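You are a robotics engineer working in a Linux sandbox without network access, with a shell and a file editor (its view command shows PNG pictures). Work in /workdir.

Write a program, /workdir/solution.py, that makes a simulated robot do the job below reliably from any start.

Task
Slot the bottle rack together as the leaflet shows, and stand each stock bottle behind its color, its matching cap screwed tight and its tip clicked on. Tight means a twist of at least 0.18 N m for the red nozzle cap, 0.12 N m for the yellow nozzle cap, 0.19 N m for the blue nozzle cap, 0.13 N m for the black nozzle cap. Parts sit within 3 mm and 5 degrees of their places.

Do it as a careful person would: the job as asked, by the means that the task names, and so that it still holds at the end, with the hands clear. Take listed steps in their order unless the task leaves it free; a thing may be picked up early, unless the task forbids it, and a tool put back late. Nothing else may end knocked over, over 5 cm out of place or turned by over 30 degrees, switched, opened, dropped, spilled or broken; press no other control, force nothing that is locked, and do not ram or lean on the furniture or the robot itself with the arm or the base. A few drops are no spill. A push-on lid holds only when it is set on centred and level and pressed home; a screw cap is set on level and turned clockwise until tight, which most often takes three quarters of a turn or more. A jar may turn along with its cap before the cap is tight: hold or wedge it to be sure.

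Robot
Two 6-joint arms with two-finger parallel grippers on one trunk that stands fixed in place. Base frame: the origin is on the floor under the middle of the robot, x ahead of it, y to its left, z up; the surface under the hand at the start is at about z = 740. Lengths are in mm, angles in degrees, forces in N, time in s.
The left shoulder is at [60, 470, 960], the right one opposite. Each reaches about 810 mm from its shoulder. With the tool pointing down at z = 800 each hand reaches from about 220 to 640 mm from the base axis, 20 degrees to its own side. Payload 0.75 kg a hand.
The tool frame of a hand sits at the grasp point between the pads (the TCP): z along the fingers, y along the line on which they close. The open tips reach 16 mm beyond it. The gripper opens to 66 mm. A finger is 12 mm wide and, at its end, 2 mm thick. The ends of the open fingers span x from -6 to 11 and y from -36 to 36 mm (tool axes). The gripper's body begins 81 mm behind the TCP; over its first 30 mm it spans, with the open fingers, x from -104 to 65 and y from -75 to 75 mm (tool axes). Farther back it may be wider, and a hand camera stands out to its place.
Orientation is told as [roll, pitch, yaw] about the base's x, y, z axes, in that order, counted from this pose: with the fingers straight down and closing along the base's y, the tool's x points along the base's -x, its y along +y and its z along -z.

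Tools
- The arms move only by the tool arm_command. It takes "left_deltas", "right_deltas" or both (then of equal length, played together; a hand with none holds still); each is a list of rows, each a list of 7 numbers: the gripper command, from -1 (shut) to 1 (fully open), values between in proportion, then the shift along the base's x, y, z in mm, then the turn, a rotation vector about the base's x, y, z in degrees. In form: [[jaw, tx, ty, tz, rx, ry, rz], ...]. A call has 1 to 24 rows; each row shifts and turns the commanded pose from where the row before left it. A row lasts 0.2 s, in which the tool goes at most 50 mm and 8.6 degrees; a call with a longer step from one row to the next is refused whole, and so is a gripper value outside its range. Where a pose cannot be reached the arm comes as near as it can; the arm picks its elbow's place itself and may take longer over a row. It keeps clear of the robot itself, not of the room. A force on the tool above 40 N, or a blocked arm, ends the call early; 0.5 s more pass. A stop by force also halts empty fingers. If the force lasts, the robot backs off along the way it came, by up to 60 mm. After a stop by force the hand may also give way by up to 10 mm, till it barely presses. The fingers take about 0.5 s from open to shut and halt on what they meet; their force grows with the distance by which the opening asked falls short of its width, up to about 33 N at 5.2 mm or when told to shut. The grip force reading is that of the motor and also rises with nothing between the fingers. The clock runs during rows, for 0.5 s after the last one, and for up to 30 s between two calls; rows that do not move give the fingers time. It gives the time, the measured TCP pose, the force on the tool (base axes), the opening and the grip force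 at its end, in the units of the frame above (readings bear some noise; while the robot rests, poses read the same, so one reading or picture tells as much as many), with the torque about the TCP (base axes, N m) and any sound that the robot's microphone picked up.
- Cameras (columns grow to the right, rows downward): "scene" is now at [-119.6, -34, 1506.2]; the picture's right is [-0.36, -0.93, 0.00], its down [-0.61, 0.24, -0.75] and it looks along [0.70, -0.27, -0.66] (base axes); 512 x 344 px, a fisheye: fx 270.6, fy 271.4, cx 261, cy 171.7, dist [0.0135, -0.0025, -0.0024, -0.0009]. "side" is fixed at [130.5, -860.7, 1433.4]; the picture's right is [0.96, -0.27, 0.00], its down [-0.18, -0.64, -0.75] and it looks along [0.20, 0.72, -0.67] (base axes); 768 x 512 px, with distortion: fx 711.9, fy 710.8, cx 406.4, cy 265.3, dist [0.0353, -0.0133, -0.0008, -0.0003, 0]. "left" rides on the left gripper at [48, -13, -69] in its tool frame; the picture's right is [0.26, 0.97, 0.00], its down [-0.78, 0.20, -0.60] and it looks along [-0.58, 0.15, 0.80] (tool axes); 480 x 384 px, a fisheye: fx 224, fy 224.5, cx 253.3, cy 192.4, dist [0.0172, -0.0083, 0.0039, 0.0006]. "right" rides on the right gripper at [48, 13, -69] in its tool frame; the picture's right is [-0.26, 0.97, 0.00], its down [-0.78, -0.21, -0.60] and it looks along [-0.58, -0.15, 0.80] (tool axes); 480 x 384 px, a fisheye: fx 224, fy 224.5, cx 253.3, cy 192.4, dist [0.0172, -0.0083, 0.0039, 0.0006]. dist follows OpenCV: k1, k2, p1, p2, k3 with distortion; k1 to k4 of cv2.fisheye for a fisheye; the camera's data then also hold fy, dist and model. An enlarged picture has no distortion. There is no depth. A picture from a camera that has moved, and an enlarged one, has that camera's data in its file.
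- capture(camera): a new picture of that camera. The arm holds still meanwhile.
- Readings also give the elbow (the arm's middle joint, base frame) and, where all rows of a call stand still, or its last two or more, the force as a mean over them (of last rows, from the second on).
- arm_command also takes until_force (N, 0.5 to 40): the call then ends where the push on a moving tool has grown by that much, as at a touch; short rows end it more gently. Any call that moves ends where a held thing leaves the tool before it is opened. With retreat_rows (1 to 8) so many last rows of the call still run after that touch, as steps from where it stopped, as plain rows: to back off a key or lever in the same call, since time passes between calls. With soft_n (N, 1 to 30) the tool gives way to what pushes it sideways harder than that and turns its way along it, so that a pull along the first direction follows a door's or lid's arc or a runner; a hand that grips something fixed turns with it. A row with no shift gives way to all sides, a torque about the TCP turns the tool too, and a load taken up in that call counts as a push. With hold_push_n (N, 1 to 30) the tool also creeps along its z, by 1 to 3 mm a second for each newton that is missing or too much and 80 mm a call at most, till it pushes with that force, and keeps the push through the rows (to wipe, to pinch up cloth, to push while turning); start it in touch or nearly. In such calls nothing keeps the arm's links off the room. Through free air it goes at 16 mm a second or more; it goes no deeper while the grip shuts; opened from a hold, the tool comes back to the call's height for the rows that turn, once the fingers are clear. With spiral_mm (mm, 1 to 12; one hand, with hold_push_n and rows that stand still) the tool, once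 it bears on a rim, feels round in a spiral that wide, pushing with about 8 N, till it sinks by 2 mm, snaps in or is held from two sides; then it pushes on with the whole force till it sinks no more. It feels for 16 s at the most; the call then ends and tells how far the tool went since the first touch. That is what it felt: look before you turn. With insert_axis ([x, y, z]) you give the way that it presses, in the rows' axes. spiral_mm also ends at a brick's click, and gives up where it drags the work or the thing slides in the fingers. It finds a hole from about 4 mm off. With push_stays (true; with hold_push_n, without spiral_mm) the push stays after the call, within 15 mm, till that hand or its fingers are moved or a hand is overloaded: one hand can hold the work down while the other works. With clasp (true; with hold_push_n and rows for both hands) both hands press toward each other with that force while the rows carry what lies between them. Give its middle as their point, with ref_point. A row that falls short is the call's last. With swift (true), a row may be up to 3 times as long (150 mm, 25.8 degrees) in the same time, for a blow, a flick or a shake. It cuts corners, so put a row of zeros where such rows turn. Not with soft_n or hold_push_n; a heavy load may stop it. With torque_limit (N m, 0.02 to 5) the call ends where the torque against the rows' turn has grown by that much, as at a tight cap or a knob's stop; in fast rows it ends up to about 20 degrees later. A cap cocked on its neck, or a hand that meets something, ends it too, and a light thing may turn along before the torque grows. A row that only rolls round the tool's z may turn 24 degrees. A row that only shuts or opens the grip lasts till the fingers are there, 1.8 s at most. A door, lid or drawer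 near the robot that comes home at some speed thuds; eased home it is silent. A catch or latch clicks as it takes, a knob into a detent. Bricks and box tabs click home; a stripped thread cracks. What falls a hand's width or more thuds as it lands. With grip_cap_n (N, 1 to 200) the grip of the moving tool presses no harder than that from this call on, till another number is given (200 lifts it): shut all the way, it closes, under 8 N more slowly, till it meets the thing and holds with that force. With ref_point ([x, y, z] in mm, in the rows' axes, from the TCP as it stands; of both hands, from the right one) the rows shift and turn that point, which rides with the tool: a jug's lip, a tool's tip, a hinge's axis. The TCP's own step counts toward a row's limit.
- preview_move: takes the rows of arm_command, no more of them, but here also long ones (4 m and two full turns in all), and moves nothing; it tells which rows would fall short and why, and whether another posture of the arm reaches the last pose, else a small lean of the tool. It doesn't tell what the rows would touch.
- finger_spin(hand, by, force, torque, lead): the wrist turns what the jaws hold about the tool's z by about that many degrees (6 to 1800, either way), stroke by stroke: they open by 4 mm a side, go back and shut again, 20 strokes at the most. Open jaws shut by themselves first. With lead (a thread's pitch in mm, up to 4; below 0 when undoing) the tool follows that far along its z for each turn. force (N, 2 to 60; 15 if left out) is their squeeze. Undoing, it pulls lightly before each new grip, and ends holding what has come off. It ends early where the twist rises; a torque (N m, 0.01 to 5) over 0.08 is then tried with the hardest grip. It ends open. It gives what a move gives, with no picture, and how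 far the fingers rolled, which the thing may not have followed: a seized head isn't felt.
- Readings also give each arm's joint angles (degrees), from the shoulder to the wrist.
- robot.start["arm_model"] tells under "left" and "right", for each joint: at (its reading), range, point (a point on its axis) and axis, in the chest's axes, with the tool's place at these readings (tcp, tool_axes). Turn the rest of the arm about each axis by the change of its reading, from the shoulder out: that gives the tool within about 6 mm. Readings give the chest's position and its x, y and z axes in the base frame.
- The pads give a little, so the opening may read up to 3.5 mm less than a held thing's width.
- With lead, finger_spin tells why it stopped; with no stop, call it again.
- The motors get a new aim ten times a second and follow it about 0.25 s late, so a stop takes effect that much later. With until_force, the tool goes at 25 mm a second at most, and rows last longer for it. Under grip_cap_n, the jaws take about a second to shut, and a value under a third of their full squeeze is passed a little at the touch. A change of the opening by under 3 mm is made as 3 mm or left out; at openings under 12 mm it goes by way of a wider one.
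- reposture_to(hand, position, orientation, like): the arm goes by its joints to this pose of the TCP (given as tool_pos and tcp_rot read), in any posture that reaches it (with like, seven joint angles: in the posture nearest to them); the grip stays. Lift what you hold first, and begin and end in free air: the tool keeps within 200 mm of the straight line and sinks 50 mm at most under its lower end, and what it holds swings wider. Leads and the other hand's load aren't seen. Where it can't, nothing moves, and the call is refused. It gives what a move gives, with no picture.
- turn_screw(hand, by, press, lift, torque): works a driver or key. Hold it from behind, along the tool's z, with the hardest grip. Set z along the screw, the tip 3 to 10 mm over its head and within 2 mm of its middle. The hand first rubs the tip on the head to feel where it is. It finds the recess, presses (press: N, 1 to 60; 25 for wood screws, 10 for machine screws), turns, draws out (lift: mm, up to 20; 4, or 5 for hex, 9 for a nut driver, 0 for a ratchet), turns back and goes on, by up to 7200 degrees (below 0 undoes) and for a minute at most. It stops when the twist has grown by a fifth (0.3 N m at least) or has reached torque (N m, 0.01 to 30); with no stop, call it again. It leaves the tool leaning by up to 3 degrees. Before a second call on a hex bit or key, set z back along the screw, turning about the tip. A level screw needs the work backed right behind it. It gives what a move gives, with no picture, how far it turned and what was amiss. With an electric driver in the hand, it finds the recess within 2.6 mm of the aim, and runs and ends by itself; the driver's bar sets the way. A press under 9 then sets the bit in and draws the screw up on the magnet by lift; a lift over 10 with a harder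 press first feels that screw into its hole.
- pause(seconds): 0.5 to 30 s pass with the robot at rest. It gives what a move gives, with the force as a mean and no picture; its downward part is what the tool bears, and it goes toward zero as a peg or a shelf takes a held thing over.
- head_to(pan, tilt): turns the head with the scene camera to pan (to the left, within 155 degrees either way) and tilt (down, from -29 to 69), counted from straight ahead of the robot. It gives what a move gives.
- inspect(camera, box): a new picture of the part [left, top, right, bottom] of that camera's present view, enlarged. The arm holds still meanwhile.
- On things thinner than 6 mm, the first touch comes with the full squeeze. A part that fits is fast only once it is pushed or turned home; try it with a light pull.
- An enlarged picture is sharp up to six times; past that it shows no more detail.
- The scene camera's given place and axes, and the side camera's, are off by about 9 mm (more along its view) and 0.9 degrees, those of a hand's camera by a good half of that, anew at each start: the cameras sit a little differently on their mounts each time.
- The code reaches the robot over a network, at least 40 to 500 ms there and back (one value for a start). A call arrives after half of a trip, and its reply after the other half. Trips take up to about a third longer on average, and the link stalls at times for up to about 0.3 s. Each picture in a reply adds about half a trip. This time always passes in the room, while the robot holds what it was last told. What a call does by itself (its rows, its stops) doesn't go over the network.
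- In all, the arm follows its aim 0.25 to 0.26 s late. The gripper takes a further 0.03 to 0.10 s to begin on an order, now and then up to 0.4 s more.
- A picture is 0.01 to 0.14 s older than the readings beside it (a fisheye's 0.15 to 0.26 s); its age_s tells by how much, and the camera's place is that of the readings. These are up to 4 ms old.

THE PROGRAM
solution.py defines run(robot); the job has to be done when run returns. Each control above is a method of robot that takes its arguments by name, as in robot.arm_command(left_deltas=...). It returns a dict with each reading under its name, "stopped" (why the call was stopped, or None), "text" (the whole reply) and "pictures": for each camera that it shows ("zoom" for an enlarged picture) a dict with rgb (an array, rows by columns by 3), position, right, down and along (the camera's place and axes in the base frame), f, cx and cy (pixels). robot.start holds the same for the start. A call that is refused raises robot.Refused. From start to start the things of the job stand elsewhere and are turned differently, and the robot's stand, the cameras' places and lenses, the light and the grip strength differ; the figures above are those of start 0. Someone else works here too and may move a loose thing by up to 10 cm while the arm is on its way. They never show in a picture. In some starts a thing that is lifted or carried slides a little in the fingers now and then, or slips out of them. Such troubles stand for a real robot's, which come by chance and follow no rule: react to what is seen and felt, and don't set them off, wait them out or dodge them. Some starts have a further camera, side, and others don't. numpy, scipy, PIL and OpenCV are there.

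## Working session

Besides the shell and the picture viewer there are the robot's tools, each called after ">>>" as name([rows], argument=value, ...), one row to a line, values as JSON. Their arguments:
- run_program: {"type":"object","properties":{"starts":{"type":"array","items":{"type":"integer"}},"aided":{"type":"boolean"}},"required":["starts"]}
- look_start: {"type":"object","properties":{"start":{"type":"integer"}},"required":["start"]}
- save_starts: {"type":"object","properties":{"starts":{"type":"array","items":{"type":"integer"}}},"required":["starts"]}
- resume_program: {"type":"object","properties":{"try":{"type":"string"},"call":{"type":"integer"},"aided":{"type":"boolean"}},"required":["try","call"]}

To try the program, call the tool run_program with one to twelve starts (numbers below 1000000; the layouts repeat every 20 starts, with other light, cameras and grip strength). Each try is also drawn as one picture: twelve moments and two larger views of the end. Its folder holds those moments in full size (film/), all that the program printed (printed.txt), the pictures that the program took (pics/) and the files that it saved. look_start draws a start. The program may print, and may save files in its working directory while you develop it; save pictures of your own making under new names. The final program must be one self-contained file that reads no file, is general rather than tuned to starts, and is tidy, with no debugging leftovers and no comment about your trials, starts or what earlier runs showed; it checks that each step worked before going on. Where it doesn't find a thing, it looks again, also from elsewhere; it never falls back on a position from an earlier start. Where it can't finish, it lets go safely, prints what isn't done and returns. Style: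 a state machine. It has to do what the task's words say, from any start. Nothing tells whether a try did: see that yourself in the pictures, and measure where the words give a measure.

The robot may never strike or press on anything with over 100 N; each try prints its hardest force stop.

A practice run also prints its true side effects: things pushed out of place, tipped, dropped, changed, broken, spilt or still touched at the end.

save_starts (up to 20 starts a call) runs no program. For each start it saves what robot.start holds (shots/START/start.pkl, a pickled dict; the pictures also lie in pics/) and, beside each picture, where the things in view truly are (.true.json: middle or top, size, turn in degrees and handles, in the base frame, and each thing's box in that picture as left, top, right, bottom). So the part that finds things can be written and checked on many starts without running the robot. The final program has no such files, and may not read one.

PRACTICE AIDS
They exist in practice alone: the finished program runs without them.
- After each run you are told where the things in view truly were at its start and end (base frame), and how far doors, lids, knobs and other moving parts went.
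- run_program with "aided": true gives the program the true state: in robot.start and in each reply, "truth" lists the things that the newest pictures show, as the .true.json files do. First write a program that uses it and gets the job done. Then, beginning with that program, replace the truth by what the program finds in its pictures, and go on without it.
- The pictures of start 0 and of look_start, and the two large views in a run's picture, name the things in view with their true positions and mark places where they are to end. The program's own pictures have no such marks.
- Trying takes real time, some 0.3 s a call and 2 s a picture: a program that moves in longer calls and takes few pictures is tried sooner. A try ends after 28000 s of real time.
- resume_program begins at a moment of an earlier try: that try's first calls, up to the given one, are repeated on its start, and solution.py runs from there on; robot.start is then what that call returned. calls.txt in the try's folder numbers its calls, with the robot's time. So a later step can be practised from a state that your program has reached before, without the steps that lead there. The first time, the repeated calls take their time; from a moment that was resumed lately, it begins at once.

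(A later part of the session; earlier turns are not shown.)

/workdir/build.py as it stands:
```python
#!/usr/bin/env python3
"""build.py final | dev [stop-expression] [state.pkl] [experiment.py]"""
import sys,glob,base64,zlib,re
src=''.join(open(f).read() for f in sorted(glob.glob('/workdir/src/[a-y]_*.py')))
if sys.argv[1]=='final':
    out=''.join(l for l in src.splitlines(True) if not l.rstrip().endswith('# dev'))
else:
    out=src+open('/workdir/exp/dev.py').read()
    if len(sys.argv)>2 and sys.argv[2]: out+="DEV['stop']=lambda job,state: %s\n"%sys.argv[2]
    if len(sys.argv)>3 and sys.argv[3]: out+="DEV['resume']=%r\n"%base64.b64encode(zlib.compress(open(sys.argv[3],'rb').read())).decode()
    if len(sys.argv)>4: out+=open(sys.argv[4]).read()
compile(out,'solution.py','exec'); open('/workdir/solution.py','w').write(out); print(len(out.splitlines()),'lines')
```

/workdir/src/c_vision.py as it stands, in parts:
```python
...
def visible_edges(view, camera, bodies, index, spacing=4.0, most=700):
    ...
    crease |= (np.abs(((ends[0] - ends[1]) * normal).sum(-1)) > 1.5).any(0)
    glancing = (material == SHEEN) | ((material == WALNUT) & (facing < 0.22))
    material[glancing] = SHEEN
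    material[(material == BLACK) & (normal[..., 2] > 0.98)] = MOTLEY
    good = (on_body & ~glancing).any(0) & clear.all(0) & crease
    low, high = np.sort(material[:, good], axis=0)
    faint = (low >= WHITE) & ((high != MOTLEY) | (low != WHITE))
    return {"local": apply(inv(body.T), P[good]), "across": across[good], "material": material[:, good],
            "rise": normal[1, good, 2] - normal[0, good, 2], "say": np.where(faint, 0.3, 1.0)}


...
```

View /workdir/tmp/s.png

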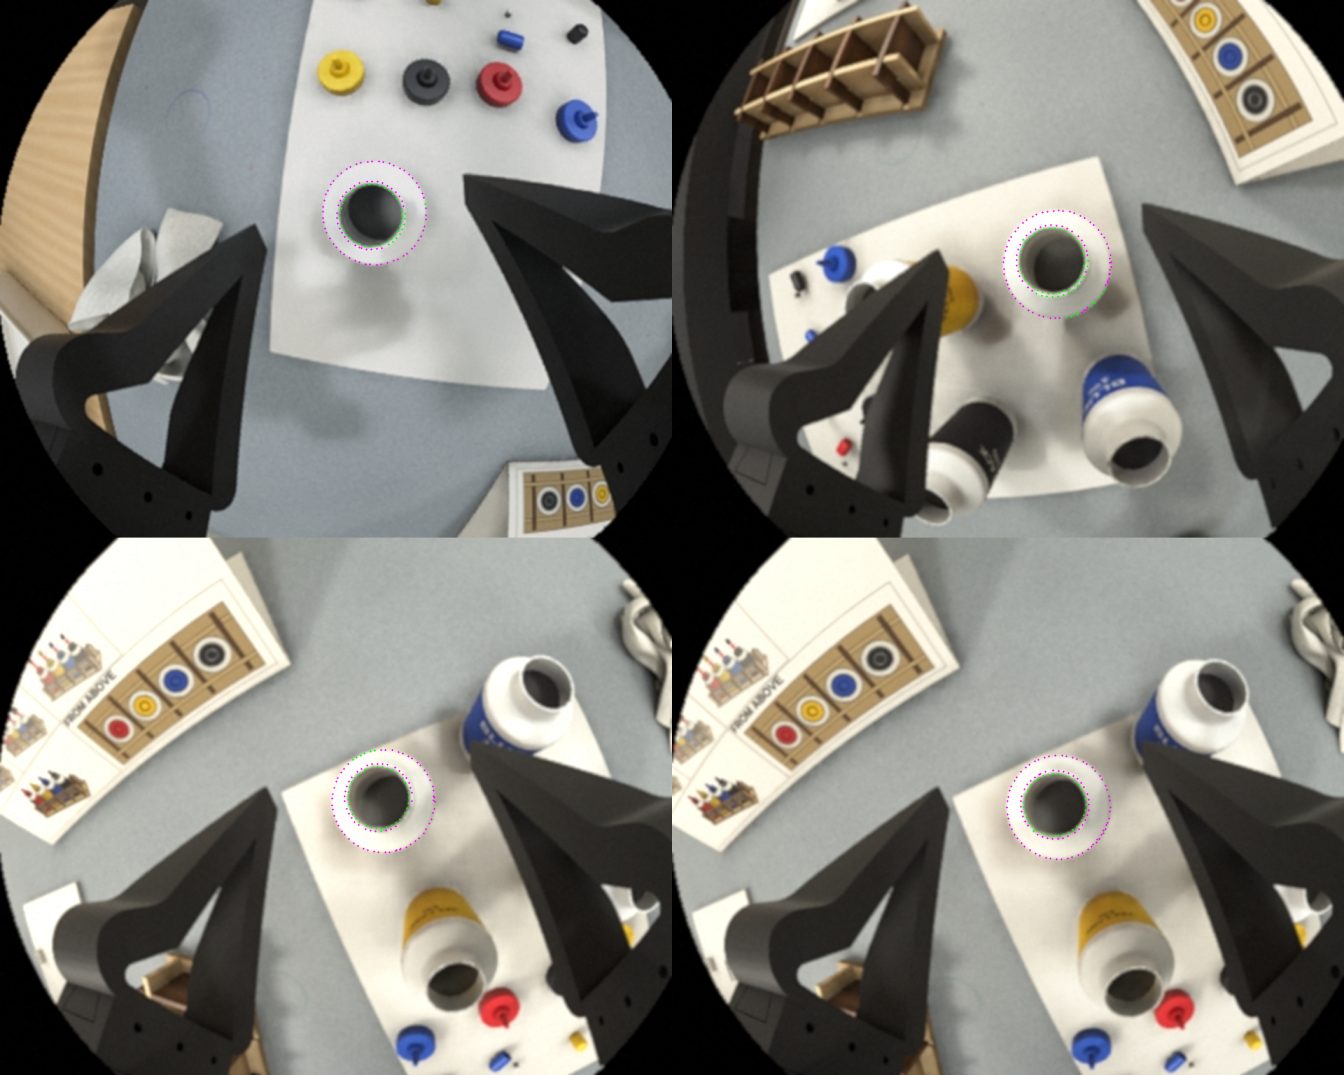

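```bash
cd /workdir && sed -i 's/np.where(faint, 0.3, 1.0)/np.where(faint, 0.15, 1.0)/' src/c_vision.py && ./build.py dev
```

```text
2603 lines
```

>>> run_program(starts=[161,163,164,166,168,169,171,173,174,176,178,179], aided=true)

```text
start 161: the program ran to its end; ended at 1619 s after 1191 calls; force stops 0; side effects: none; picture: runs/025_start161/film.png
truly, at the start (base frame, mm): bottle rack base middle [468.0, 47.0, 771.0], turned 89.0 degrees; labeled front rail middle [453.0, 477.0, 773.0], turned -11.0 degrees; slotted divider middle [367.0, 422.0, 774.0], turned -101.0 degrees; slotted divider middle [357.0, 368.0, 774.0], turned -101.0 degrees; slotted divider middle [346.0, 313.0, 774.0], turned -101.0 degrees; slotted divider middle [509.0, 369.0, 774.0], turned -101.0 degrees; slotted divider middle [499.0, 315.0, 774.0], turned -101.0 degrees; red stock bottle middle [565.0, -193.0, 801.0], turned -86.0 degrees; yellow stock bottle middle [481.0, -199.0, 801.0], turned -86.0 degrees; blue stock bottle middle [572.0, -293.0, 801.0], turned -86.0 degrees; black stock bottle middle [477.0, -307.0, 801.0], turned -119.0 degrees; red nozzle cap middle [394.0, -219.0, 765.0], turned -69.0 degrees; red nozzle tip middle [316.0, -351.0, 757.0], turned -86.0 degrees; yellow nozzle cap middle [396.0, -345.0, 765.0], turned -86.0 degrees; yellow nozzle tip middle [312.0, -291.0, 757.0], turned -86.0 degrees; blue nozzle cap middle [383.0, -166.0, 765.0], turned -86.0 degrees
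truly, at the end (base frame, mm): bottle rack base middle [355.0, 139.0, 771.0], turned 161.0 degrees; labeled front rail middle [364.0, 166.0, 777.0], turned 161.0 degrees; slotted divider middle [301.0, 158.0, 775.0], turned 161.0 degrees; slotted divider middle [354.0, 139.0, 775.0], turned 161.0 degrees; slotted divider middle [408.0, 120.0, 775.0], turned 161.0 degrees; slotted divider middle [247.0, 177.0, 775.0], turned 161.0 degrees; slotted divider middle [462.0, 101.0, 775.0], turned 161.0 degrees; red stock bottle middle [436.0, 111.0, 805.0], turned -166.0 degrees; yellow stock bottle middle [382.0, 130.0, 805.0], turned -13.0 degrees; blue stock bottle middle [329.0, 149.0, 805.0], turned -140.0 degrees; black stock bottle middle [273.0, 168.0, 805.0], turned -7.0 degrees; red nozzle cap middle [436.0, 111.0, 864.0], turned -59.0 degrees; red nozzle tip middle [436.0, 111.0, 875.0], turned 165.0 degrees; yellow nozzle cap middle [382.0, 130.0, 864.0], turned 35.0 degrees; yellow nozzle tip middle [382.0, 130.0, 875.0], turned 152.0 degrees; blue nozzle cap middle [329.0, 149.0, 864.0], turned -141.0 degrees
Trouble: the divider does not sit in its place
Trouble: the divider does not enter its slot
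Trouble: the divider does not enter its slot
Trouble: the notches of the divider do not meet
The rack is together and filled.

start 163: the program ran to its end; ended at 1526 s after 1098 calls; force stops 0; side effects: none; picture: runs/025_start163/film.png
truly, at the start (base frame, mm): bottle rack base middle [333.0, 15.0, 771.0], turned -142.0 degrees; labeled front rail middle [381.0, 473.0, 773.0], turned -5.0 degrees; slotted divider middle [300.0, 410.0, 774.0], turned -95.0 degrees; slotted divider middle [295.0, 355.0, 774.0], turned -95.0 degrees; slotted divider middle [290.0, 300.0, 774.0], turned -95.0 degrees; slotted divider middle [447.0, 371.0, 774.0], turned -95.0 degrees; slotted divider middle [442.0, 316.0, 774.0], turned -95.0 degrees; red stock bottle middle [515.0, -280.0, 801.0], turned -95.0 degrees; yellow stock bottle middle [431.0, -272.0, 801.0], turned -95.0 degrees; blue stock bottle middle [506.0, -380.0, 801.0], turned -95.0 degrees; black stock bottle middle [421.0, -372.0, 801.0], turned -95.0 degrees; red nozzle cap middle [334.0, -283.0, 765.0], turned -95.0 degrees; red nozzle tip middle [242.0, -408.0, 754.0], turned -166.0 degrees; yellow nozzle cap middle [323.0, -403.0, 765.0], turned -95.0 degrees; yellow nozzle tip middle [249.0, -335.0, 757.0], turned -95.0 degrees; blue nozzle cap middle [340.0, -223.0, 765.0], turned -95.0 degrees
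truly, at the end (base frame, mm): bottle rack base middle [358.0, 126.0, 771.0], turned 163.0 degrees; labeled front rail middle [367.0, 153.0, 777.0], turned 163.0 degrees; slotted divider middle [249.0, 160.0, 775.0], turned 163.0 degrees; slotted divider middle [358.0, 126.0, 775.0], turned 163.0 degrees; slotted divider middle [413.0, 109.0, 775.0], turned 163.0 degrees; slotted divider middle [304.0, 143.0, 775.0], turned 163.0 degrees; slotted divider middle [467.0, 92.0, 775.0], turned 163.0 degrees; red stock bottle middle [439.0, 101.0, 805.0], turned -80.0 degrees; yellow stock bottle middle [385.0, 120.0, 805.0], turned -68.0 degrees; blue stock bottle middle [331.0, 136.0, 805.0], turned 9.0 degrees; black stock bottle middle [276.0, 151.0, 805.0], turned -10.0 degrees; red nozzle cap middle [439.0, 101.0, 864.0], turned -74.0 degrees; red nozzle tip middle [242.0, -408.0, 754.0], turned -168.0 degrees; yellow nozzle cap middle [385.0, 120.0, 864.0], turned -59.0 degrees; yellow nozzle tip middle [249.0, -335.0, 757.0], turned -95.0 degrees; blue nozzle cap middle [331.0, 136.0, 864.0], turned -135.0 degrees
Trouble: the notches of the divider do not meet
Trouble: the notches of the divider do not meet
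Trouble: the notches of the divider do not meet
Trouble: the red tip can't be taken as it lies
Trouble: the red tip can't be taken as it lies
Trouble: the red tip can't be taken as it lies
Trouble: the red tip can't be taken as it lies
Trouble: the red tip can't be taken as it lies
Trouble: the red tip can't be taken as it lies
Trouble: the red tip can't be taken as it lies
Trouble: the red tip can't be taken as it lies
Not done: click the red tip on; click the yellow tip on; click the blue tip on; click the black tip on

start 164: the program ran to its end; ended at 207 s after 99 calls; force stops 0; side effects: rack base on the floor; picture: runs/025_start164/film.png
truly, at the start (base frame, mm): bottle rack base middle [518.0, 90.0, 771.0], turned 152.0 degrees; labeled front rail middle [578.0, 542.0, 773.0], turned 3.0 degrees; slotted divider middle [507.0, 467.0, 774.0], turned -87.0 degrees; slotted divider middle [511.0, 412.0, 774.0], turned -87.0 degrees; slotted divider middle [514.0, 357.0, 774.0], turned -87.0 degrees; slotted divider middle [658.0, 451.0, 774.0], turned -87.0 degrees; slotted divider middle [662.0, 396.0, 774.0], turned -87.0 degrees; red stock bottle middle [668.0, -185.0, 801.0], turned -90.0 degrees; yellow stock bottle middle [583.0, -185.0, 801.0], turned -90.0 degrees; blue stock bottle middle [668.0, -285.0, 801.0], turned -90.0 degrees; black stock bottle middle [584.0, -269.0, 801.0], turned -130.0 degrees; red nozzle cap middle [488.0, -205.0, 765.0], turned -90.0 degrees; red nozzle tip middle [408.0, -325.0, 757.0], turned -90.0 degrees; yellow nozzle cap middle [495.0, -313.0, 765.0], turned 100.0 degrees; yellow nozzle tip middle [408.0, -265.0, 757.0], turned -90.0 degrees; blue nozzle cap middle [488.0, -145.0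, 765.0], turned -90.0 degrees
truly, at the end (base frame, mm): bottle rack base middle [480.0, -26.0, 11.0], turned 77.0 degrees; labeled front rail middle [578.0, 542.0, 773.0], turned 3.0 degrees; slotted divider middle [507.0, 467.0, 774.0], turned -87.0 degrees; slotted divider middle [511.0, 412.0, 774.0], turned -87.0 degrees; slotted divider middle [514.0, 357.0, 774.0], turned -87.0 degrees; slotted divider middle [658.0, 451.0, 774.0], turned -87.0 degrees; slotted divider middle [662.0, 396.0, 774.0], turned -87.0 degrees; red stock bottle middle [668.0, -185.0, 801.0], turned -90.0 degrees; yellow stock bottle middle [583.0, -185.0, 801.0], turned -90.0 degrees; blue stock bottle middle [668.0, -285.0, 801.0], turned -90.0 degrees; black stock bottle middle [584.0, -269.0, 801.0], turned -130.0 degrees; red nozzle cap middle [488.0, -205.0, 765.0], turned -90.0 degrees; red nozzle tip middle [408.0, -325.0, 757.0], turned -90.0 degrees; yellow nozzle cap middle [495.0, -313.0, 765.0], turned 100.0 degrees; yellow nozzle tip middle [408.0, -265.0, 757.0], turned -90.0 degrees; blue nozzle cap middle [488.0, -145.0, 765.0], turned -90.0 degrees
Trouble: the base is not where it was
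The base is nowhere to be found.
Not done: slot in divider 1; slot in divider 2; slot in divider 3; slot in divider 4; slot in divider 5; slot in the rail; stand the red bottle in the rack; stand the yellow bottle in the rack; stand the blue bottle in the rack; stand the black bottle in the rack; set the red cap on; set the yellow cap on; set the blue cap on; set the black cap on; screw the red cap tight; screw the yellow cap tight; screw the blue cap tight; screw the black cap tight; click the red tip on; click the yellow tip on; click the blue tip on; click the black tip on

start 166: the program ran to its end; ended at 1531 s after 1010 calls; force stops 0; side effects: none; picture: runs/025_start166/film.png
truly, at the start (base frame, mm): bottle rack base middle [372.0, 121.0, 771.0], turned 81.0 degrees; labeled front rail middle [451.0, 528.0, 773.0], turned -1.0 degrees; slotted divider middle [374.0, 459.0, 774.0], turned -91.0 degrees; slotted divider middle [373.0, 404.0, 774.0], turned -91.0 degrees; slotted divider middle [372.0, 349.0, 774.0], turned -91.0 degrees; slotted divider middle [524.0, 432.0, 774.0], turned -91.0 degrees; slotted divider middle [523.0, 377.0, 774.0], turned -91.0 degrees; red stock bottle middle [574.0, -116.0, 801.0], turned -90.0 degrees; yellow stock bottle middle [472.0, -115.0, 801.0], turned -120.0 degrees; blue stock bottle middle [574.0, -216.0, 801.0], turned -90.0 degrees; black stock bottle middle [478.0, -196.0, 801.0], turned 8.0 degrees; red nozzle cap middle [394.0, -135.0, 765.0], turned -90.0 degrees; red nozzle tip middle [314.0, -254.0, 757.0], turned -90.0 degrees; yellow nozzle cap middle [394.0, -255.0, 765.0], turned -90.0 degrees; yellow nozzle tip middle [314.0, -194.0, 757.0], turned -90.0 degrees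; blue nozzle cap middle [395.0, -75.0, 765.0], turned -90.0 degrees
truly, at the end (base frame, mm): bottle rack base middle [386.0, 111.0, 771.0], turned 173.0 degrees; labeled front rail middle [390.0, 140.0, 777.0], turned 173.0 degrees; slotted divider middle [330.0, 118.0, 775.0], turned 173.0 degrees; slotted divider middle [386.0, 111.0, 775.0], turned 173.0 degrees; slotted divider middle [500.0, 98.0, 775.0], turned 173.0 degrees; slotted divider middle [273.0, 125.0, 775.0], turned 173.0 degrees; slotted divider middle [443.0, 105.0, 775.0], turned 173.0 degrees; red stock bottle middle [471.0, 101.0, 805.0], turned -162.0 degrees; yellow stock bottle middle [415.0, 109.0, 805.0], turned -156.0 degrees; blue stock bottle middle [358.0, 117.0, 805.0], turned 117.0 degrees; black stock bottle middle [301.0, 123.0, 805.0], turned -71.0 degrees; red nozzle cap middle [471.0, 101.0, 864.0], turned 177.0 degrees; red nozzle tip middle [471.0, 101.0, 875.0], turned 128.0 degrees; yellow nozzle cap middle [415.0, 109.0, 864.0], turned -74.0 degrees; yellow nozzle tip middle [415.0, 109.0, 875.0], turned 127.0 degrees; blue nozzle cap middle [358.0, 117.0, 864.0], turned 57.0 degrees
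The rack is together and filled.

start 168: the program ran to its end; ended at 2150 s after 1233 calls; force stops 0; side effects: none; picture: runs/025_start168/film.png
truly, at the start (base frame, mm): bottle rack base middle [518.0, 30.0, 771.0], turned -115.0 degrees; labeled front rail middle [468.0, 425.0, 773.0], turned 5.0 degrees; slotted divider middle [400.0, 348.0, 774.0], turned -85.0 degrees; slotted divider middle [405.0, 294.0, 774.0], turned -85.0 degrees; slotted divider middle [410.0, 239.0, 774.0], turned -85.0 degrees; slotted divider middle [551.0, 338.0, 774.0], turned -85.0 degrees; slotted divider middle [557.0, 283.0, 774.0], turned -85.0 degrees; red stock bottle middle [609.0, -252.0, 801.0], turned -84.0 degrees; yellow stock bottle middle [525.0, -260.0, 801.0], turned -84.0 degrees; blue stock bottle middle [619.0, -351.0, 801.0], turned -84.0 degrees; black stock bottle middle [524.0, -342.0, 801.0], turned -160.0 degrees; red nozzle cap middle [432.0, -289.0, 765.0], turned -84.0 degrees; red nozzle tip middle [364.0, -416.0, 757.0], turned -84.0 degrees; yellow nozzle cap middle [444.0, -409.0, 765.0], turned -84.0 degrees; yellow nozzle tip middle [358.0, -357.0, 757.0], turned -84.0 degrees; blue nozzle cap middle [440.0, -211.0, 765.0], turned 101.0 degrees
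truly, at the end (base frame, mm): bottle rack base middle [407.0, 97.0, 771.0], turned 172.0 degrees; labeled front rail middle [411.0, 125.0, 777.0], turned 172.0 degrees; slotted divider middle [351.0, 105.0, 775.0], turned 172.0 degrees; slotted divider middle [464.0, 89.0, 775.0], turned 172.0 degrees; slotted divider middle [520.0, 81.0, 775.0], turned 172.0 degrees; slotted divider middle [294.0, 113.0, 775.0], turned 172.0 degrees; slotted divider middle [407.0, 97.0, 775.0], turned 172.0 degrees; red stock bottle middle [491.0, 86.0, 805.0], turned -176.0 degrees; yellow stock bottle middle [436.0, 92.0, 805.0], turned -83.0 degrees; blue stock bottle middle [380.0, 101.0, 805.0], turned 157.0 degrees; black stock bottle middle [322.0, 110.0, 805.0], turned -96.0 degrees; red nozzle cap middle [491.0, 86.0, 864.0], turned -56.0 degrees; red nozzle tip middle [491.0, 86.0, 875.0], turned 102.0 degrees; yellow nozzle cap middle [436.0, 92.0, 864.0], turned -143.0 degrees; yellow nozzle tip middle [436.0, 92.0, 875.0], turned 99.0 degrees; blue nozzle cap middle [380.0, 101.0, 864.0], turned 64.0 degrees
Trouble: the divider does not sit in its place
Trouble: the left arm can't get to [498.  76. 913.]
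Trouble: the yellow bottle is not where it was
The rack is together and filled.

start 169: the program ran to its end; ended at 1931 s after 1336 calls; force stops 0; side effects: none; picture: runs/025_start169/film.png
truly, at the start (base frame, mm): bottle rack base middle [381.0, 169.0, 771.0], turned 145.0 degrees; labeled front rail middle [388.0, 586.0, 773.0], turned 6.0 degrees; slotted divider middle [321.0, 508.0, 774.0], turned -84.0 degrees; slotted divider middle [326.0, 453.0, 774.0], turned -84.0 degrees; slotted divider middle [332.0, 399.0, 774.0], turned -84.0 degrees; slotted divider middle [472.0, 499.0, 774.0], turned -84.0 degrees; slotted divider middle [478.0, 444.0, 774.0], turned -84.0 degrees; red stock bottle middle [508.0, -93.0, 801.0], turned -93.0 degrees; yellow stock bottle middle [423.0, -89.0, 801.0], turned -93.0 degrees; blue stock bottle middle [488.0, -205.0, 801.0], turned -57.0 degrees; black stock bottle middle [418.0, -189.0, 801.0], turned -93.0 degrees; red nozzle cap middle [327.0, -104.0, 765.0], turned -93.0 degrees; red nozzle tip middle [242.0, -220.0, 757.0], turned -93.0 degrees; yellow nozzle cap middle [322.0, -224.0, 765.0], turned -93.0 degrees; yellow nozzle tip middle [244.0, -160.0, 757.0], turned -93.0 degrees; blue nozzle cap middle [330.0, -44.0, 765.0], turned -93.0 degrees
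truly, at the end (base frame, mm): bottle rack base middle [373.0, 124.0, 771.0], turned 170.0 degrees; labeled front rail middle [377.0, 152.0, 777.0], turned 170.0 degrees; slotted divider middle [317.0, 134.0, 775.0], turned 170.0 degrees; slotted divider middle [373.0, 124.0, 775.0], turned 170.0 degrees; slotted divider middle [485.0, 104.0, 775.0], turned 170.0 degrees; slotted divider middle [260.0, 145.0, 775.0], turned 170.0 degrees; slotted divider middle [429.0, 114.0, 775.0], turned 170.0 degrees; red stock bottle middle [459.0, 109.0, 805.0], turned 67.0 degrees; yellow stock bottle middle [401.0, 119.0, 805.0], turned -143.0 degrees; blue stock bottle middle [344.0, 131.0, 805.0], turned 81.0 degrees; black stock bottle middle [290.0, 137.0, 805.0], turned -25.0 degrees; red nozzle cap middle [459.0, 109.0, 864.0], turned 82.0 degrees; red nozzle tip middle [459.0, 109.0, 875.0], turned 89.0 degrees; yellow nozzle cap middle [401.0, 119.0, 864.0], turned -139.0 degrees; yellow nozzle tip middle [401.0, 119.0, 875.0], turned 120.0 degrees; blue nozzle cap middle [344.0, 131.0, 864.0], turned 54.0 degrees
Trouble: the notches of the divider do not meet
Trouble: the notches of the divider do not meet
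Trouble: the notches of the divider do not meet
Trouble: the black tip does not go into its place
Trouble: the black tip does not go into its place
Trouble: the black tip does not go into its place
Trouble: the black tip does not go into its place
Trouble: the black tip does not click on
Trouble: the black tip does not click on
Not done: click the black tip on

start 171: the program ran to its end; ended at 1598 s after 1159 calls; force stops 0; side effects: none; picture: runs/025_start171/film.png
truly, at the start (base frame, mm): bottle rack base middle [434.0, 42.0, 771.0], turned 132.0 degrees; labeled front rail middle [361.0, 495.0, 773.0], turned 5.0 degrees; slotted divider middle [292.0, 419.0, 774.0], turned -85.0 degrees; slotted divider middle [296.0, 364.0, 774.0], turned -85.0 degrees; slotted divider middle [301.0, 309.0, 774.0], turned -85.0 degrees; slotted divider middle [443.0, 406.0, 774.0], turned -85.0 degrees; slotted divider middle [448.0, 351.0, 774.0], turned -85.0 degrees; red stock bottle middle [509.0, -197.0, 801.0], turned -84.0 degrees; yellow stock bottle middle [424.0, -206.0, 801.0], turned -84.0 degrees; blue stock bottle middle [520.0, -296.0, 801.0], turned -84.0 degrees; black stock bottle middle [435.0, -306.0, 801.0], turned -84.0 degrees; red nozzle cap middle [323.0, -245.0, 765.0], turned -140.0 degrees; red nozzle tip middle [266.0, -365.0, 757.0], turned -84.0 degrees; yellow nozzle cap middle [345.0, -356.0, 765.0], turned -84.0 degrees; yellow nozzle tip middle [259.0, -305.0, 757.0], turned -84.0 degrees; blue nozzle cap middle [325.0, -177.0, 765.0], turned -84.0 degrees
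truly, at the end (base frame, mm): bottle rack base middle [328.0, 162.0, 771.0], turned 161.0 degrees; labeled front rail middle [338.0, 189.0, 777.0], turned 161.0 degrees; slotted divider middle [275.0, 181.0, 775.0], turned 161.0 degrees; slotted divider middle [328.0, 162.0, 776.0], turned 161.0 degrees; slotted divider middle [382.0, 143.0, 775.0], turned 161.0 degrees; slotted divider middle [221.0, 199.0, 775.0], turned 161.0 degrees; slotted divider middle [436.0, 125.0, 775.0], turned 161.0 degrees; red stock bottle middle [409.0, 132.0, 805.0], turned 72.0 degrees; yellow stock bottle middle [355.0, 155.0, 805.0], turned 50.0 degrees; blue stock bottle middle [301.0, 173.0, 805.0], turned -144.0 degrees; black stock bottle middle [249.0, 191.0, 805.0], turned 92.0 degrees; red nozzle cap middle [409.0, 132.0, 864.0], turned 163.0 degrees; red nozzle tip middle [266.0, -365.0, 757.0], turned -84.0 degrees; yellow nozzle cap middle [355.0, 155.0, 864.0], turned -19.0 degrees; yellow nozzle tip middle [259.0, -305.0, 757.0], turned -84.0 degrees; blue nozzle cap middle [301.0, 173.0, 869.0], turned 158.0 degrees
Trouble: the notches of the divider do not meet
Trouble: the divider does not enter its slot
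Trouble: the notches of the divider do not meet
Trouble: the notches of the divider do not meet
Trouble: the notches of the divider do not meet
Trouble: the notches of the divider do not meet
Trouble: the black bottle can't be held from the side
Trouble: the black bottle can't be held from the side
Trouble: the black bottle can't be held from the side
Trouble: the black bottle can't be held from the side
Trouble: the black bottle can't be held from the side
Trouble: the black bottle can't be held from the side
Trouble: the black bottle can't be held from the side
Trouble: the black bottle can't be held from the side
Not done: screw the black cap tight; screw the blue cap tight; click the red tip on; click the yellow tip on; click the black tip on; click the blue tip on

start 173: the program ran to its end; ended at 535 s after 322 calls; force stops 0; side effects: none; picture: runs/025_start173/film.png
truly, at the start (base frame, mm): bottle rack base middle [344.0, -10.0, 771.0], turned 37.0 degrees; labeled front rail middle [375.0, 411.0, 773.0], turned -2.0 degrees; slotted divider middle [298.0, 344.0, 774.0], turned -92.0 degrees; slotted divider middle [296.0, 289.0, 774.0], turned -92.0 degrees; slotted divider middle [294.0, 234.0, 774.0], turned -92.0 degrees; slotted divider middle [447.0, 314.0, 774.0], turned -92.0 degrees; slotted divider middle [445.0, 259.0, 774.0], turned -92.0 degrees; red stock bottle middle [510.0, -235.0, 801.0], turned -88.0 degrees; yellow stock bottle middle [425.0, -239.0, 801.0], turned -88.0 degrees; blue stock bottle middle [514.0, -335.0, 801.0], turned -88.0 degrees; black stock bottle middle [429.0, -339.0, 801.0], turned -88.0 degrees; red nozzle cap middle [331.0, -262.0, 765.0], turned -88.0 degrees; red nozzle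 tip middle [255.0, -385.0, 757.0], turned -88.0 degrees; yellow nozzle cap middle [335.0, -382.0, 765.0], turned -88.0 degrees; yellow nozzle tip middle [253.0, -325.0, 757.0], turned -88.0 degrees; blue nozzle cap middle [329.0, -202.0, 765.0], turned -88.0 degrees
truly, at the end (base frame, mm): bottle rack base middle [381.0, 107.0, 771.0], turned 171.0 degrees; labeled front rail middle [375.0, 412.0, 773.0], turned -2.0 degrees; slotted divider middle [275.0, 202.0, 760.0], turned 43.0 degrees; slotted divider middle [381.0, 107.0, 775.0], turned 171.0 degrees; slotted divider middle [437.0, 98.0, 775.0], turned 171.0 degrees; slotted divider middle [324.0, 115.0, 775.0], turned 171.0 degrees; slotted divider middle [493.0, 90.0, 775.0], turned 172.0 degrees; red stock bottle middle [510.0, -235.0, 801.0], turned -88.0 degrees; yellow stock bottle middle [425.0, -239.0, 801.0], turned -88.0 degrees; blue stock bottle middle [514.0, -335.0, 801.0], turned -88.0 degrees; black stock bottle middle [429.0, -339.0, 801.0], turned -88.0 degrees; red nozzle cap middle [331.0, -262.0, 765.0], turned -88.0 degrees; red nozzle tip middle [255.0, -385.0, 757.0], turned -88.0 degrees; yellow nozzle cap middle [335.0, -382.0, 765.0], turned -88.0 degrees; yellow nozzle tip middle [253.0, -325.0, 757.0], turned -88.0 degrees; blue nozzle cap middle [329.0, -202.0, 765.0], turned -88.0 degrees
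Trouble: the left arm was stopped: stopped in row 3 (left hand): the held thing left the tool; the commanded pose is now the measured one
The divider has slipped from the fingers.
Trouble: the divider can't be taken as it lies
Trouble: the divider can't be taken as it lies
The divider is nowhere to be found.
Not done: slot in divider 5; slot in the rail; stand the red bottle in the rack; stand the yellow bottle in the rack; stand the blue bottle in the rack; stand the black bottle in the rack; set the red cap on; set the yellow cap on; set the blue cap on; set the black cap on; screw the red cap tight; screw the yellow cap tight; screw the blue cap tight; screw the black cap tight; click the red tip on; click the yellow tip on; click the blue tip on; click the black tip on

start 174: the program ran to its end; ended at 1656 s after 1188 calls; force stops 0; side effects: none; picture: runs/025_start174/film.png
truly, at the start (base frame, mm): bottle rack base middle [371.0, 277.0, 771.0], turned 3.0 degrees; labeled front rail middle [411.0, 617.0, 773.0], turned -7.0 degrees; slotted divider middle [328.0, 557.0, 774.0], turned -97.0 degrees; slotted divider middle [321.0, 503.0, 774.0], turned -97.0 degrees; slotted divider middle [315.0, 448.0, 774.0], turned -97.0 degrees; slotted divider middle [474.0, 514.0, 774.0], turned -97.0 degrees; slotted divider middle [467.0, 459.0, 774.0], turned -97.0 degrees; red stock bottle middle [507.0, -95.0, 801.0], turned -85.0 degrees; yellow stock bottle middle [422.0, -103.0, 801.0], turned -85.0 degrees; blue stock bottle middle [508.0, -190.0, 801.0], turned 143.0 degrees; black stock bottle middle [431.0, -203.0, 801.0], turned -85.0 degrees; red nozzle cap middle [329.0, -131.0, 765.0], turned -85.0 degrees; red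 nozzle tip middle [260.0, -258.0, 757.0], turned -85.0 degrees; yellow nozzle cap middle [340.0, -251.0, 765.0], turned -85.0 degrees; yellow nozzle tip middle [255.0, -198.0, 757.0], turned -85.0 degrees; blue nozzle cap middle [324.0, -72.0, 765.0], turned -85.0 degrees
truly, at the end (base frame, mm): bottle rack base middle [332.0, 153.0, 771.0], turned 166.0 degrees; labeled front rail middle [339.0, 182.0, 777.0], turned 166.0 degrees; slotted divider middle [276.0, 168.0, 775.0], turned 166.0 degrees; slotted divider middle [332.0, 154.0, 775.0], turned 166.0 degrees; slotted divider middle [387.0, 140.0, 775.0], turned 166.0 degrees; slotted divider middle [221.0, 181.0, 775.0], turned 166.0 degrees; slotted divider middle [442.0, 126.0, 775.0], turned 166.0 degrees; red stock bottle middle [414.0, 134.0, 805.0], turned 134.0 degrees; yellow stock bottle middle [360.0, 148.0, 805.0], turned -33.0 degrees; blue stock bottle middle [304.0, 160.0, 805.0], turned -65.0 degrees; black stock bottle middle [250.0, 175.0, 805.0], turned 112.0 degrees; red nozzle cap middle [414.0, 134.0, 864.0], turned 77.0 degrees; red nozzle tip middle [260.0, -258.0, 757.0], turned -85.0 degrees; yellow nozzle cap middle [360.0, 148.0, 864.0], turned 24.0 degrees; yellow nozzle tip middle [255.0, -199.0, 757.0], turned -85.0 degrees; blue nozzle cap middle [304.0, 160.0, 864.0], turned 72.0 degrees
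e: the black bottle can't be held from the side
Trouble: reposture_to was refused: it found no way there; nothing moved
Trouble: the black bottle can't be held from the side
Trouble: the black bottle can't be held from the side
Trouble: reposture_to was refused: it found no way there; nothing moved
Trouble: the black bottle can't be held from the side
Trouble: reposture_to was refused: it found no way there; nothing moved
Trouble: reposture_to was refused: it found no way there; nothing moved
Trouble: reposture_to was refused: it found no way there; nothing moved
Trouble: reposture_to was refused: it found no way there; nothing moved
Trouble: reposture_to was refused: it found no way there; nothing moved
Trouble: reposture_to was refused: it found no way there; nothing moved
Trouble: reposture_to was refused: it found no way there; nothing moved
Trouble: reposture_to was refused: it found no way there; nothing moved
Trouble: reposture_to was refused: it found no way there; nothing moved
Trouble: reposture_to was refused: it found no way there; nothing moved
Trouble: reposture_to was refused: it found no way there; nothing moved
Trouble: reposture_to was refused: it found no way there; nothing moved
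Trouble: reposture_to was refused: it found no way there; nothing moved
Trouble: reposture_to was refused: it found no way there; nothing moved
Trouble: reposture_to was refused: it found no way there; nothing moved
Trouble: reposture_to was refused: it found no way there; nothing moved
Trouble: reposture_to was refused: it found no way there; nothing moved
Trouble: reposture_to was refused: it found no way there; nothing moved
Trouble: reposture_to was refused: it found no way there; nothing moved
Trouble: reposture_to was refused: it found no way there; nothing moved
Trouble: reposture_to was refused: it found no way there; nothing moved
Trouble: reposture_to was refused: it found no way there; nothing moved
Trouble: reposture_to was refused: it found no way there; nothing moved
Trouble: reposture_to was refused: it found no way there; nothing moved
Trouble: reposture_to was refused: it found no way there; nothing moved
Trouble: reposture_to was refused: it found no way there; nothing moved
Trouble: reposture_to was refused: it found no way there; nothing moved
Trouble: reposture_to was refused: it found no way there; nothing moved
Not done: screw the black cap tight; click the red tip on; click the yellow tip on; click the blue tip on; click the black tip on

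start 176: the program ran to its end; ended at 1656 s after 1112 calls; force stops 0; side effects: none; picture: runs/025_start176/film.png
truly, at the start (base frame, mm): bottle rack base middle [425.0, 158.0, 771.0], turned -141.0 degrees; labeled front rail middle [421.0, 511.0, 773.0], turned 0.0 degrees; slotted divider middle [345.0, 441.0, 774.0], turned -90.0 degrees; slotted divider middle [345.0, 386.0, 774.0], turned -90.0 degrees; slotted divider middle [345.0, 331.0, 774.0], turned -90.0 degrees; slotted divider middle [495.0, 415.0, 774.0], turned -90.0 degrees; slotted divider middle [495.0, 360.0, 774.0], turned -90.0 degrees; red stock bottle middle [564.0, -109.0, 801.0], turned -85.0 degrees; yellow stock bottle middle [479.0, -116.0, 801.0], turned -85.0 degrees; blue stock bottle middle [587.0, -193.0, 801.0], turned -146.0 degrees; black stock bottle middle [487.0, -215.0, 801.0], turned -85.0 degrees; red nozzle cap middle [386.0, -143.0, 765.0], turned -85.0 degrees; red nozzle tip middle [331.0, -244.0, 754.0], turned 40.0 degrees; yellow nozzle cap middle [400.0, -253.0, 765.0], turned -169.0 degrees; yellow nozzle tip middle [311.0, -209.0, 757.0], turned -85.0 degrees; blue nozzle cap middle [373.0, -71.0, 765.0], turned -61.0 degrees
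truly, at the end (base frame, mm): bottle rack base middle [354.0, 147.0, 771.0], turned 163.0 degrees; labeled front rail middle [362.0, 175.0, 777.0], turned 163.0 degrees; slotted divider middle [299.0, 164.0, 775.0], turned 163.0 degrees; slotted divider middle [354.0, 147.0, 775.0], turned 163.0 degrees; slotted divider middle [408.0, 130.0, 775.0], turned 163.0 degrees; slotted divider middle [245.0, 181.0, 775.0], turned 163.0 degrees; slotted divider middle [463.0, 114.0, 775.0], turned 163.0 degrees; red stock bottle middle [436.0, 124.0, 805.0], turned -158.0 degrees; yellow stock bottle middle [382.0, 139.0, 805.0], turned -120.0 degrees; blue stock bottle middle [326.0, 156.0, 805.0], turned 149.0 degrees; black stock bottle middle [275.0, 173.0, 805.0], turned 62.0 degrees; red nozzle cap middle [436.0, 124.0, 864.0], turned -68.0 degrees; red nozzle tip middle [331.0, -245.0, 754.0], turned -48.0 degrees; yellow nozzle cap middle [382.0, 139.0, 864.0], turned -146.0 degrees; yellow nozzle tip middle [311.0, -209.0, 757.0], turned -85.0 degrees; blue nozzle cap middle [326.0, 156.0, 864.0], turned 93.0 degrees
om the side
Trouble: the black bottle can't be held from the side
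Trouble: reposture_to was refused: it found no way there; nothing moved
Trouble: reposture_to was refused: it found no way there; nothing moved
Trouble: reposture_to was refused: it found no way there; nothing moved
Trouble: reposture_to was refused: it found no way there; nothing moved
Trouble: reposture_to was refused: it found no way there; nothing moved
Trouble: reposture_to was refused: it found no way there; nothing moved
Trouble: reposture_to was refused: it found no way there; nothing moved
Trouble: reposture_to was refused: it found no way there; nothing moved
Trouble: reposture_to was refused: it found no way there; nothing moved
Trouble: reposture_to was refused: it found no way there; nothing moved
Trouble: reposture_to was refused: it found no way there; nothing moved
Trouble: reposture_to was refused: it found no way there; nothing moved
Trouble: reposture_to was refused: it found no way there; nothing moved
Trouble: reposture_to was refused: it found no way there; nothing moved
Trouble: reposture_to was refused: it found no way there; nothing moved
Trouble: reposture_to was refused: it found no way there; nothing moved
Trouble: reposture_to was refused: it found no way there; nothing moved
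Trouble: reposture_to was refused: it found no way there; nothing moved
Trouble: reposture_to was refused: it found no way there; nothing moved
Trouble: reposture_to was refused: it found no way there; nothing moved
Trouble: reposture_to was refused: it found no way there; nothing moved
Trouble: reposture_to was refused: it found no way there; nothing moved
Trouble: reposture_to was refused: it found no way there; nothing moved
Trouble: reposture_to was refused: it found no way there; nothing moved
Trouble: reposture_to was refused: it found no way there; nothing moved
Trouble: reposture_to was refused: it found no way there; nothing moved
Trouble: reposture_to was refused: it found no way there; nothing moved
Trouble: reposture_to was refused: it found no way there; nothing moved
Trouble: reposture_to was refused: it found no way there; nothing moved
Trouble: reposture_to was refused: it found no way there; nothing moved
Trouble: reposture_to was refused: it found no way there; nothing moved
Trouble: reposture_to was refused: it found no way there; nothing moved
Not done: screw the black cap tight; click the red tip on; click the yellow tip on; click the blue tip on; click the black tip on

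start 178: the program ran to its end; ended at 1656 s after 1052 calls; force stops 0; side effects: none; picture: runs/025_start178/film.png
truly, at the start (base frame, mm): bottle rack base middle [470.0, 64.0, 771.0], turned 82.0 degrees; labeled front rail middle [451.0, 461.0, 773.0], turned 2.0 degrees; slotted divider middle [378.0, 389.0, 774.0], turned -88.0 degrees; slotted divider middle [380.0, 334.0, 774.0], turned -88.0 degrees; slotted divider middle [382.0, 279.0, 774.0], turned -88.0 degrees; slotted divider middle [529.0, 369.0, 774.0], turned -88.0 degrees; slotted divider middle [531.0, 314.0, 774.0], turned -88.0 degrees; red stock bottle middle [559.0, -209.0, 801.0], turned -84.0 degrees; yellow stock bottle middle [474.0, -218.0, 801.0], turned -84.0 degrees; blue stock bottle middle [569.0, -309.0, 801.0], turned -84.0 degrees; black stock bottle middle [484.0, -317.0, 801.0], turned -84.0 degrees; red nozzle cap middle [382.0, -247.0, 765.0], turned -84.0 degrees; red nozzle tip middle [323.0, -384.0, 754.0], turned -135.0 degrees; yellow nozzle cap middle [393.0, -367.0, 765.0], turned -84.0 degrees; yellow nozzle tip middle [308.0, -315.0, 757.0], turned -84.0 degrees; blue nozzle cap middle [386.0, -192.0, 765.0], turned -54.0 degrees
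truly, at the end (base frame, mm): bottle rack base middle [367.0, 122.0, 771.0], turned 175.0 degrees; labeled front rail middle [370.0, 151.0, 777.0], turned 175.0 degrees; slotted divider middle [311.0, 128.0, 775.0], turned 175.0 degrees; slotted divider middle [424.0, 117.0, 775.0], turned 175.0 degrees; slotted divider middle [481.0, 112.0, 775.0], turned 175.0 degrees; slotted divider middle [254.0, 133.0, 775.0], turned 175.0 degrees; slotted divider middle [367.0, 122.0, 775.0], turned 175.0 degrees; red stock bottle middle [453.0, 113.0, 805.0], turned -108.0 degrees; yellow stock bottle middle [398.0, 120.0, 805.0], turned -83.0 degrees; blue stock bottle middle [341.0, 126.0, 805.0], turned -11.0 degrees; black stock bottle middle [281.0, 131.0, 805.0], turned -24.0 degrees; red nozzle cap middle [453.0, 113.0, 864.0], turned -134.0 degrees; red nozzle tip middle [342.0, -402.0, 754.0], turned 130.0 degrees; yellow nozzle cap middle [398.0, 120.0, 864.0], turned -53.0 degrees; yellow nozzle tip middle [323.0, -339.0, 757.0], turned -80.0 degrees; blue nozzle cap middle [341.0, 126.0, 864.0], turned -12.0 degrees
Trouble: the notches of the divider do not meet
Trouble: the notches of the divider do not meet
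Trouble: the fingers did not close on the red tip
Trouble: the fingers did not close on the red tip
Trouble: the fingers did not close on the red tip
Trouble: the fingers did not close on the red tip
Trouble: the fingers did not close on the red tip
Trouble: the fingers did not close on the red tip
Trouble: the fingers did not close on the red tip
Trouble: the fingers did not close on the red tip
Not done: click the red tip on; click the yellow tip on; click the blue tip on; click the black tip on

start 179: the program ran to its end; ended at 1510 s after 1053 calls; force stops 0; side effects: none; picture: runs/025_start179/film.png
truly, at the start (base frame, mm): bottle rack base middle [478.0, 159.0, 771.0], turned -73.0 degrees; labeled front rail middle [428.0, 566.0, 773.0], turned 5.0 degrees; slotted divider middle [360.0, 489.0, 774.0], turned -85.0 degrees; slotted divider middle [365.0, 434.0, 774.0], turned -85.0 degrees; slotted divider middle [370.0, 380.0, 774.0], turned -85.0 degrees; slotted divider middle [511.0, 478.0, 774.0], turned -85.0 degrees; slotted divider middle [516.0, 424.0, 774.0], turned -85.0 degrees; red stock bottle middle [543.0, -165.0, 801.0], turned -91.0 degrees; yellow stock bottle middle [458.0, -164.0, 801.0], turned -91.0 degrees; blue stock bottle middle [541.0, -265.0, 801.0], turned -91.0 degrees; black stock bottle middle [456.0, -264.0, 801.0], turned -91.0 degrees; red nozzle cap middle [368.0, -165.0, 765.0], turned 59.0 degrees; red nozzle tip middle [281.0, -301.0, 757.0], turned -91.0 degrees; yellow nozzle cap middle [361.0, -302.0, 765.0], turned -91.0 degrees; yellow nozzle tip middle [291.0, -235.0, 754.0], turned 87.0 degrees; blue nozzle cap middle [374.0, -105.0, 765.0], turned 33.0 degrees
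truly, at the end (base frame, mm): bottle rack base middle [334.0, 181.0, 771.0], turned 142.0 degrees; labeled front rail middle [352.0, 204.0, 777.0], turned 142.0 degrees; slotted divider middle [334.0, 181.0, 775.0], turned 142.0 degrees; slotted divider middle [379.0, 146.0, 775.0], turned 142.0 degrees; slotted divider middle [424.0, 111.0, 775.0], turned 142.0 degrees; slotted divider middle [289.0, 217.0, 775.0], turned 142.0 degrees; slotted divider middle [245.0, 251.0, 775.0], turned 142.0 degrees; red stock bottle middle [402.0, 130.0, 805.0], turned -115.0 degrees; yellow stock bottle middle [356.0, 164.0, 805.0], turned 66.0 degrees; blue stock bottle middle [311.0, 201.0, 805.0], turned -146.0 degrees; black stock bottle middle [268.0, 232.0, 805.0], turned -55.0 degrees; red nozzle cap middle [402.0, 130.0, 869.0], turned -69.0 degrees; red nozzle tip middle [281.0, -301.0, 757.0], turned -91.0 degrees; yellow nozzle cap middle [356.0, 164.0, 869.0], turned 155.0 degrees; yellow nozzle tip middle [292.0, -235.0, 754.0], turned 1.0 degrees; blue nozzle cap middle [311.0, 201.0, 869.0], turned -155.0 degrees
Trouble: the notches of the divider do not meet
Trouble: the notches of the divider do not meet
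Trouble: the notches of the divider do not meet
Trouble: the notches of the divider do not meet
Trouble: the notches of the divider do not meet
Trouble: the notches of the divider do not meet
Trouble: the notches of the divider do not meet
Trouble: the notches of the divider do not meet
Trouble: the black bottle can't be held from the side
Trouble: the black bottle can't be held from the side
Trouble: the black bottle can't be held from the side
Trouble: the black bottle can't be held from the side
Trouble: the black bottle can't be held from the side
Trouble: the black bottle can't be held from the side
Trouble: the black bottle can't be held from the side
Trouble: the black bottle can't be held from the side
Not done: screw the black cap tight; screw the blue cap tight; screw the yellow cap tight; screw the red cap tight; click the black tip on; click the blue tip on; click the yellow tip on; click the red tip on
```

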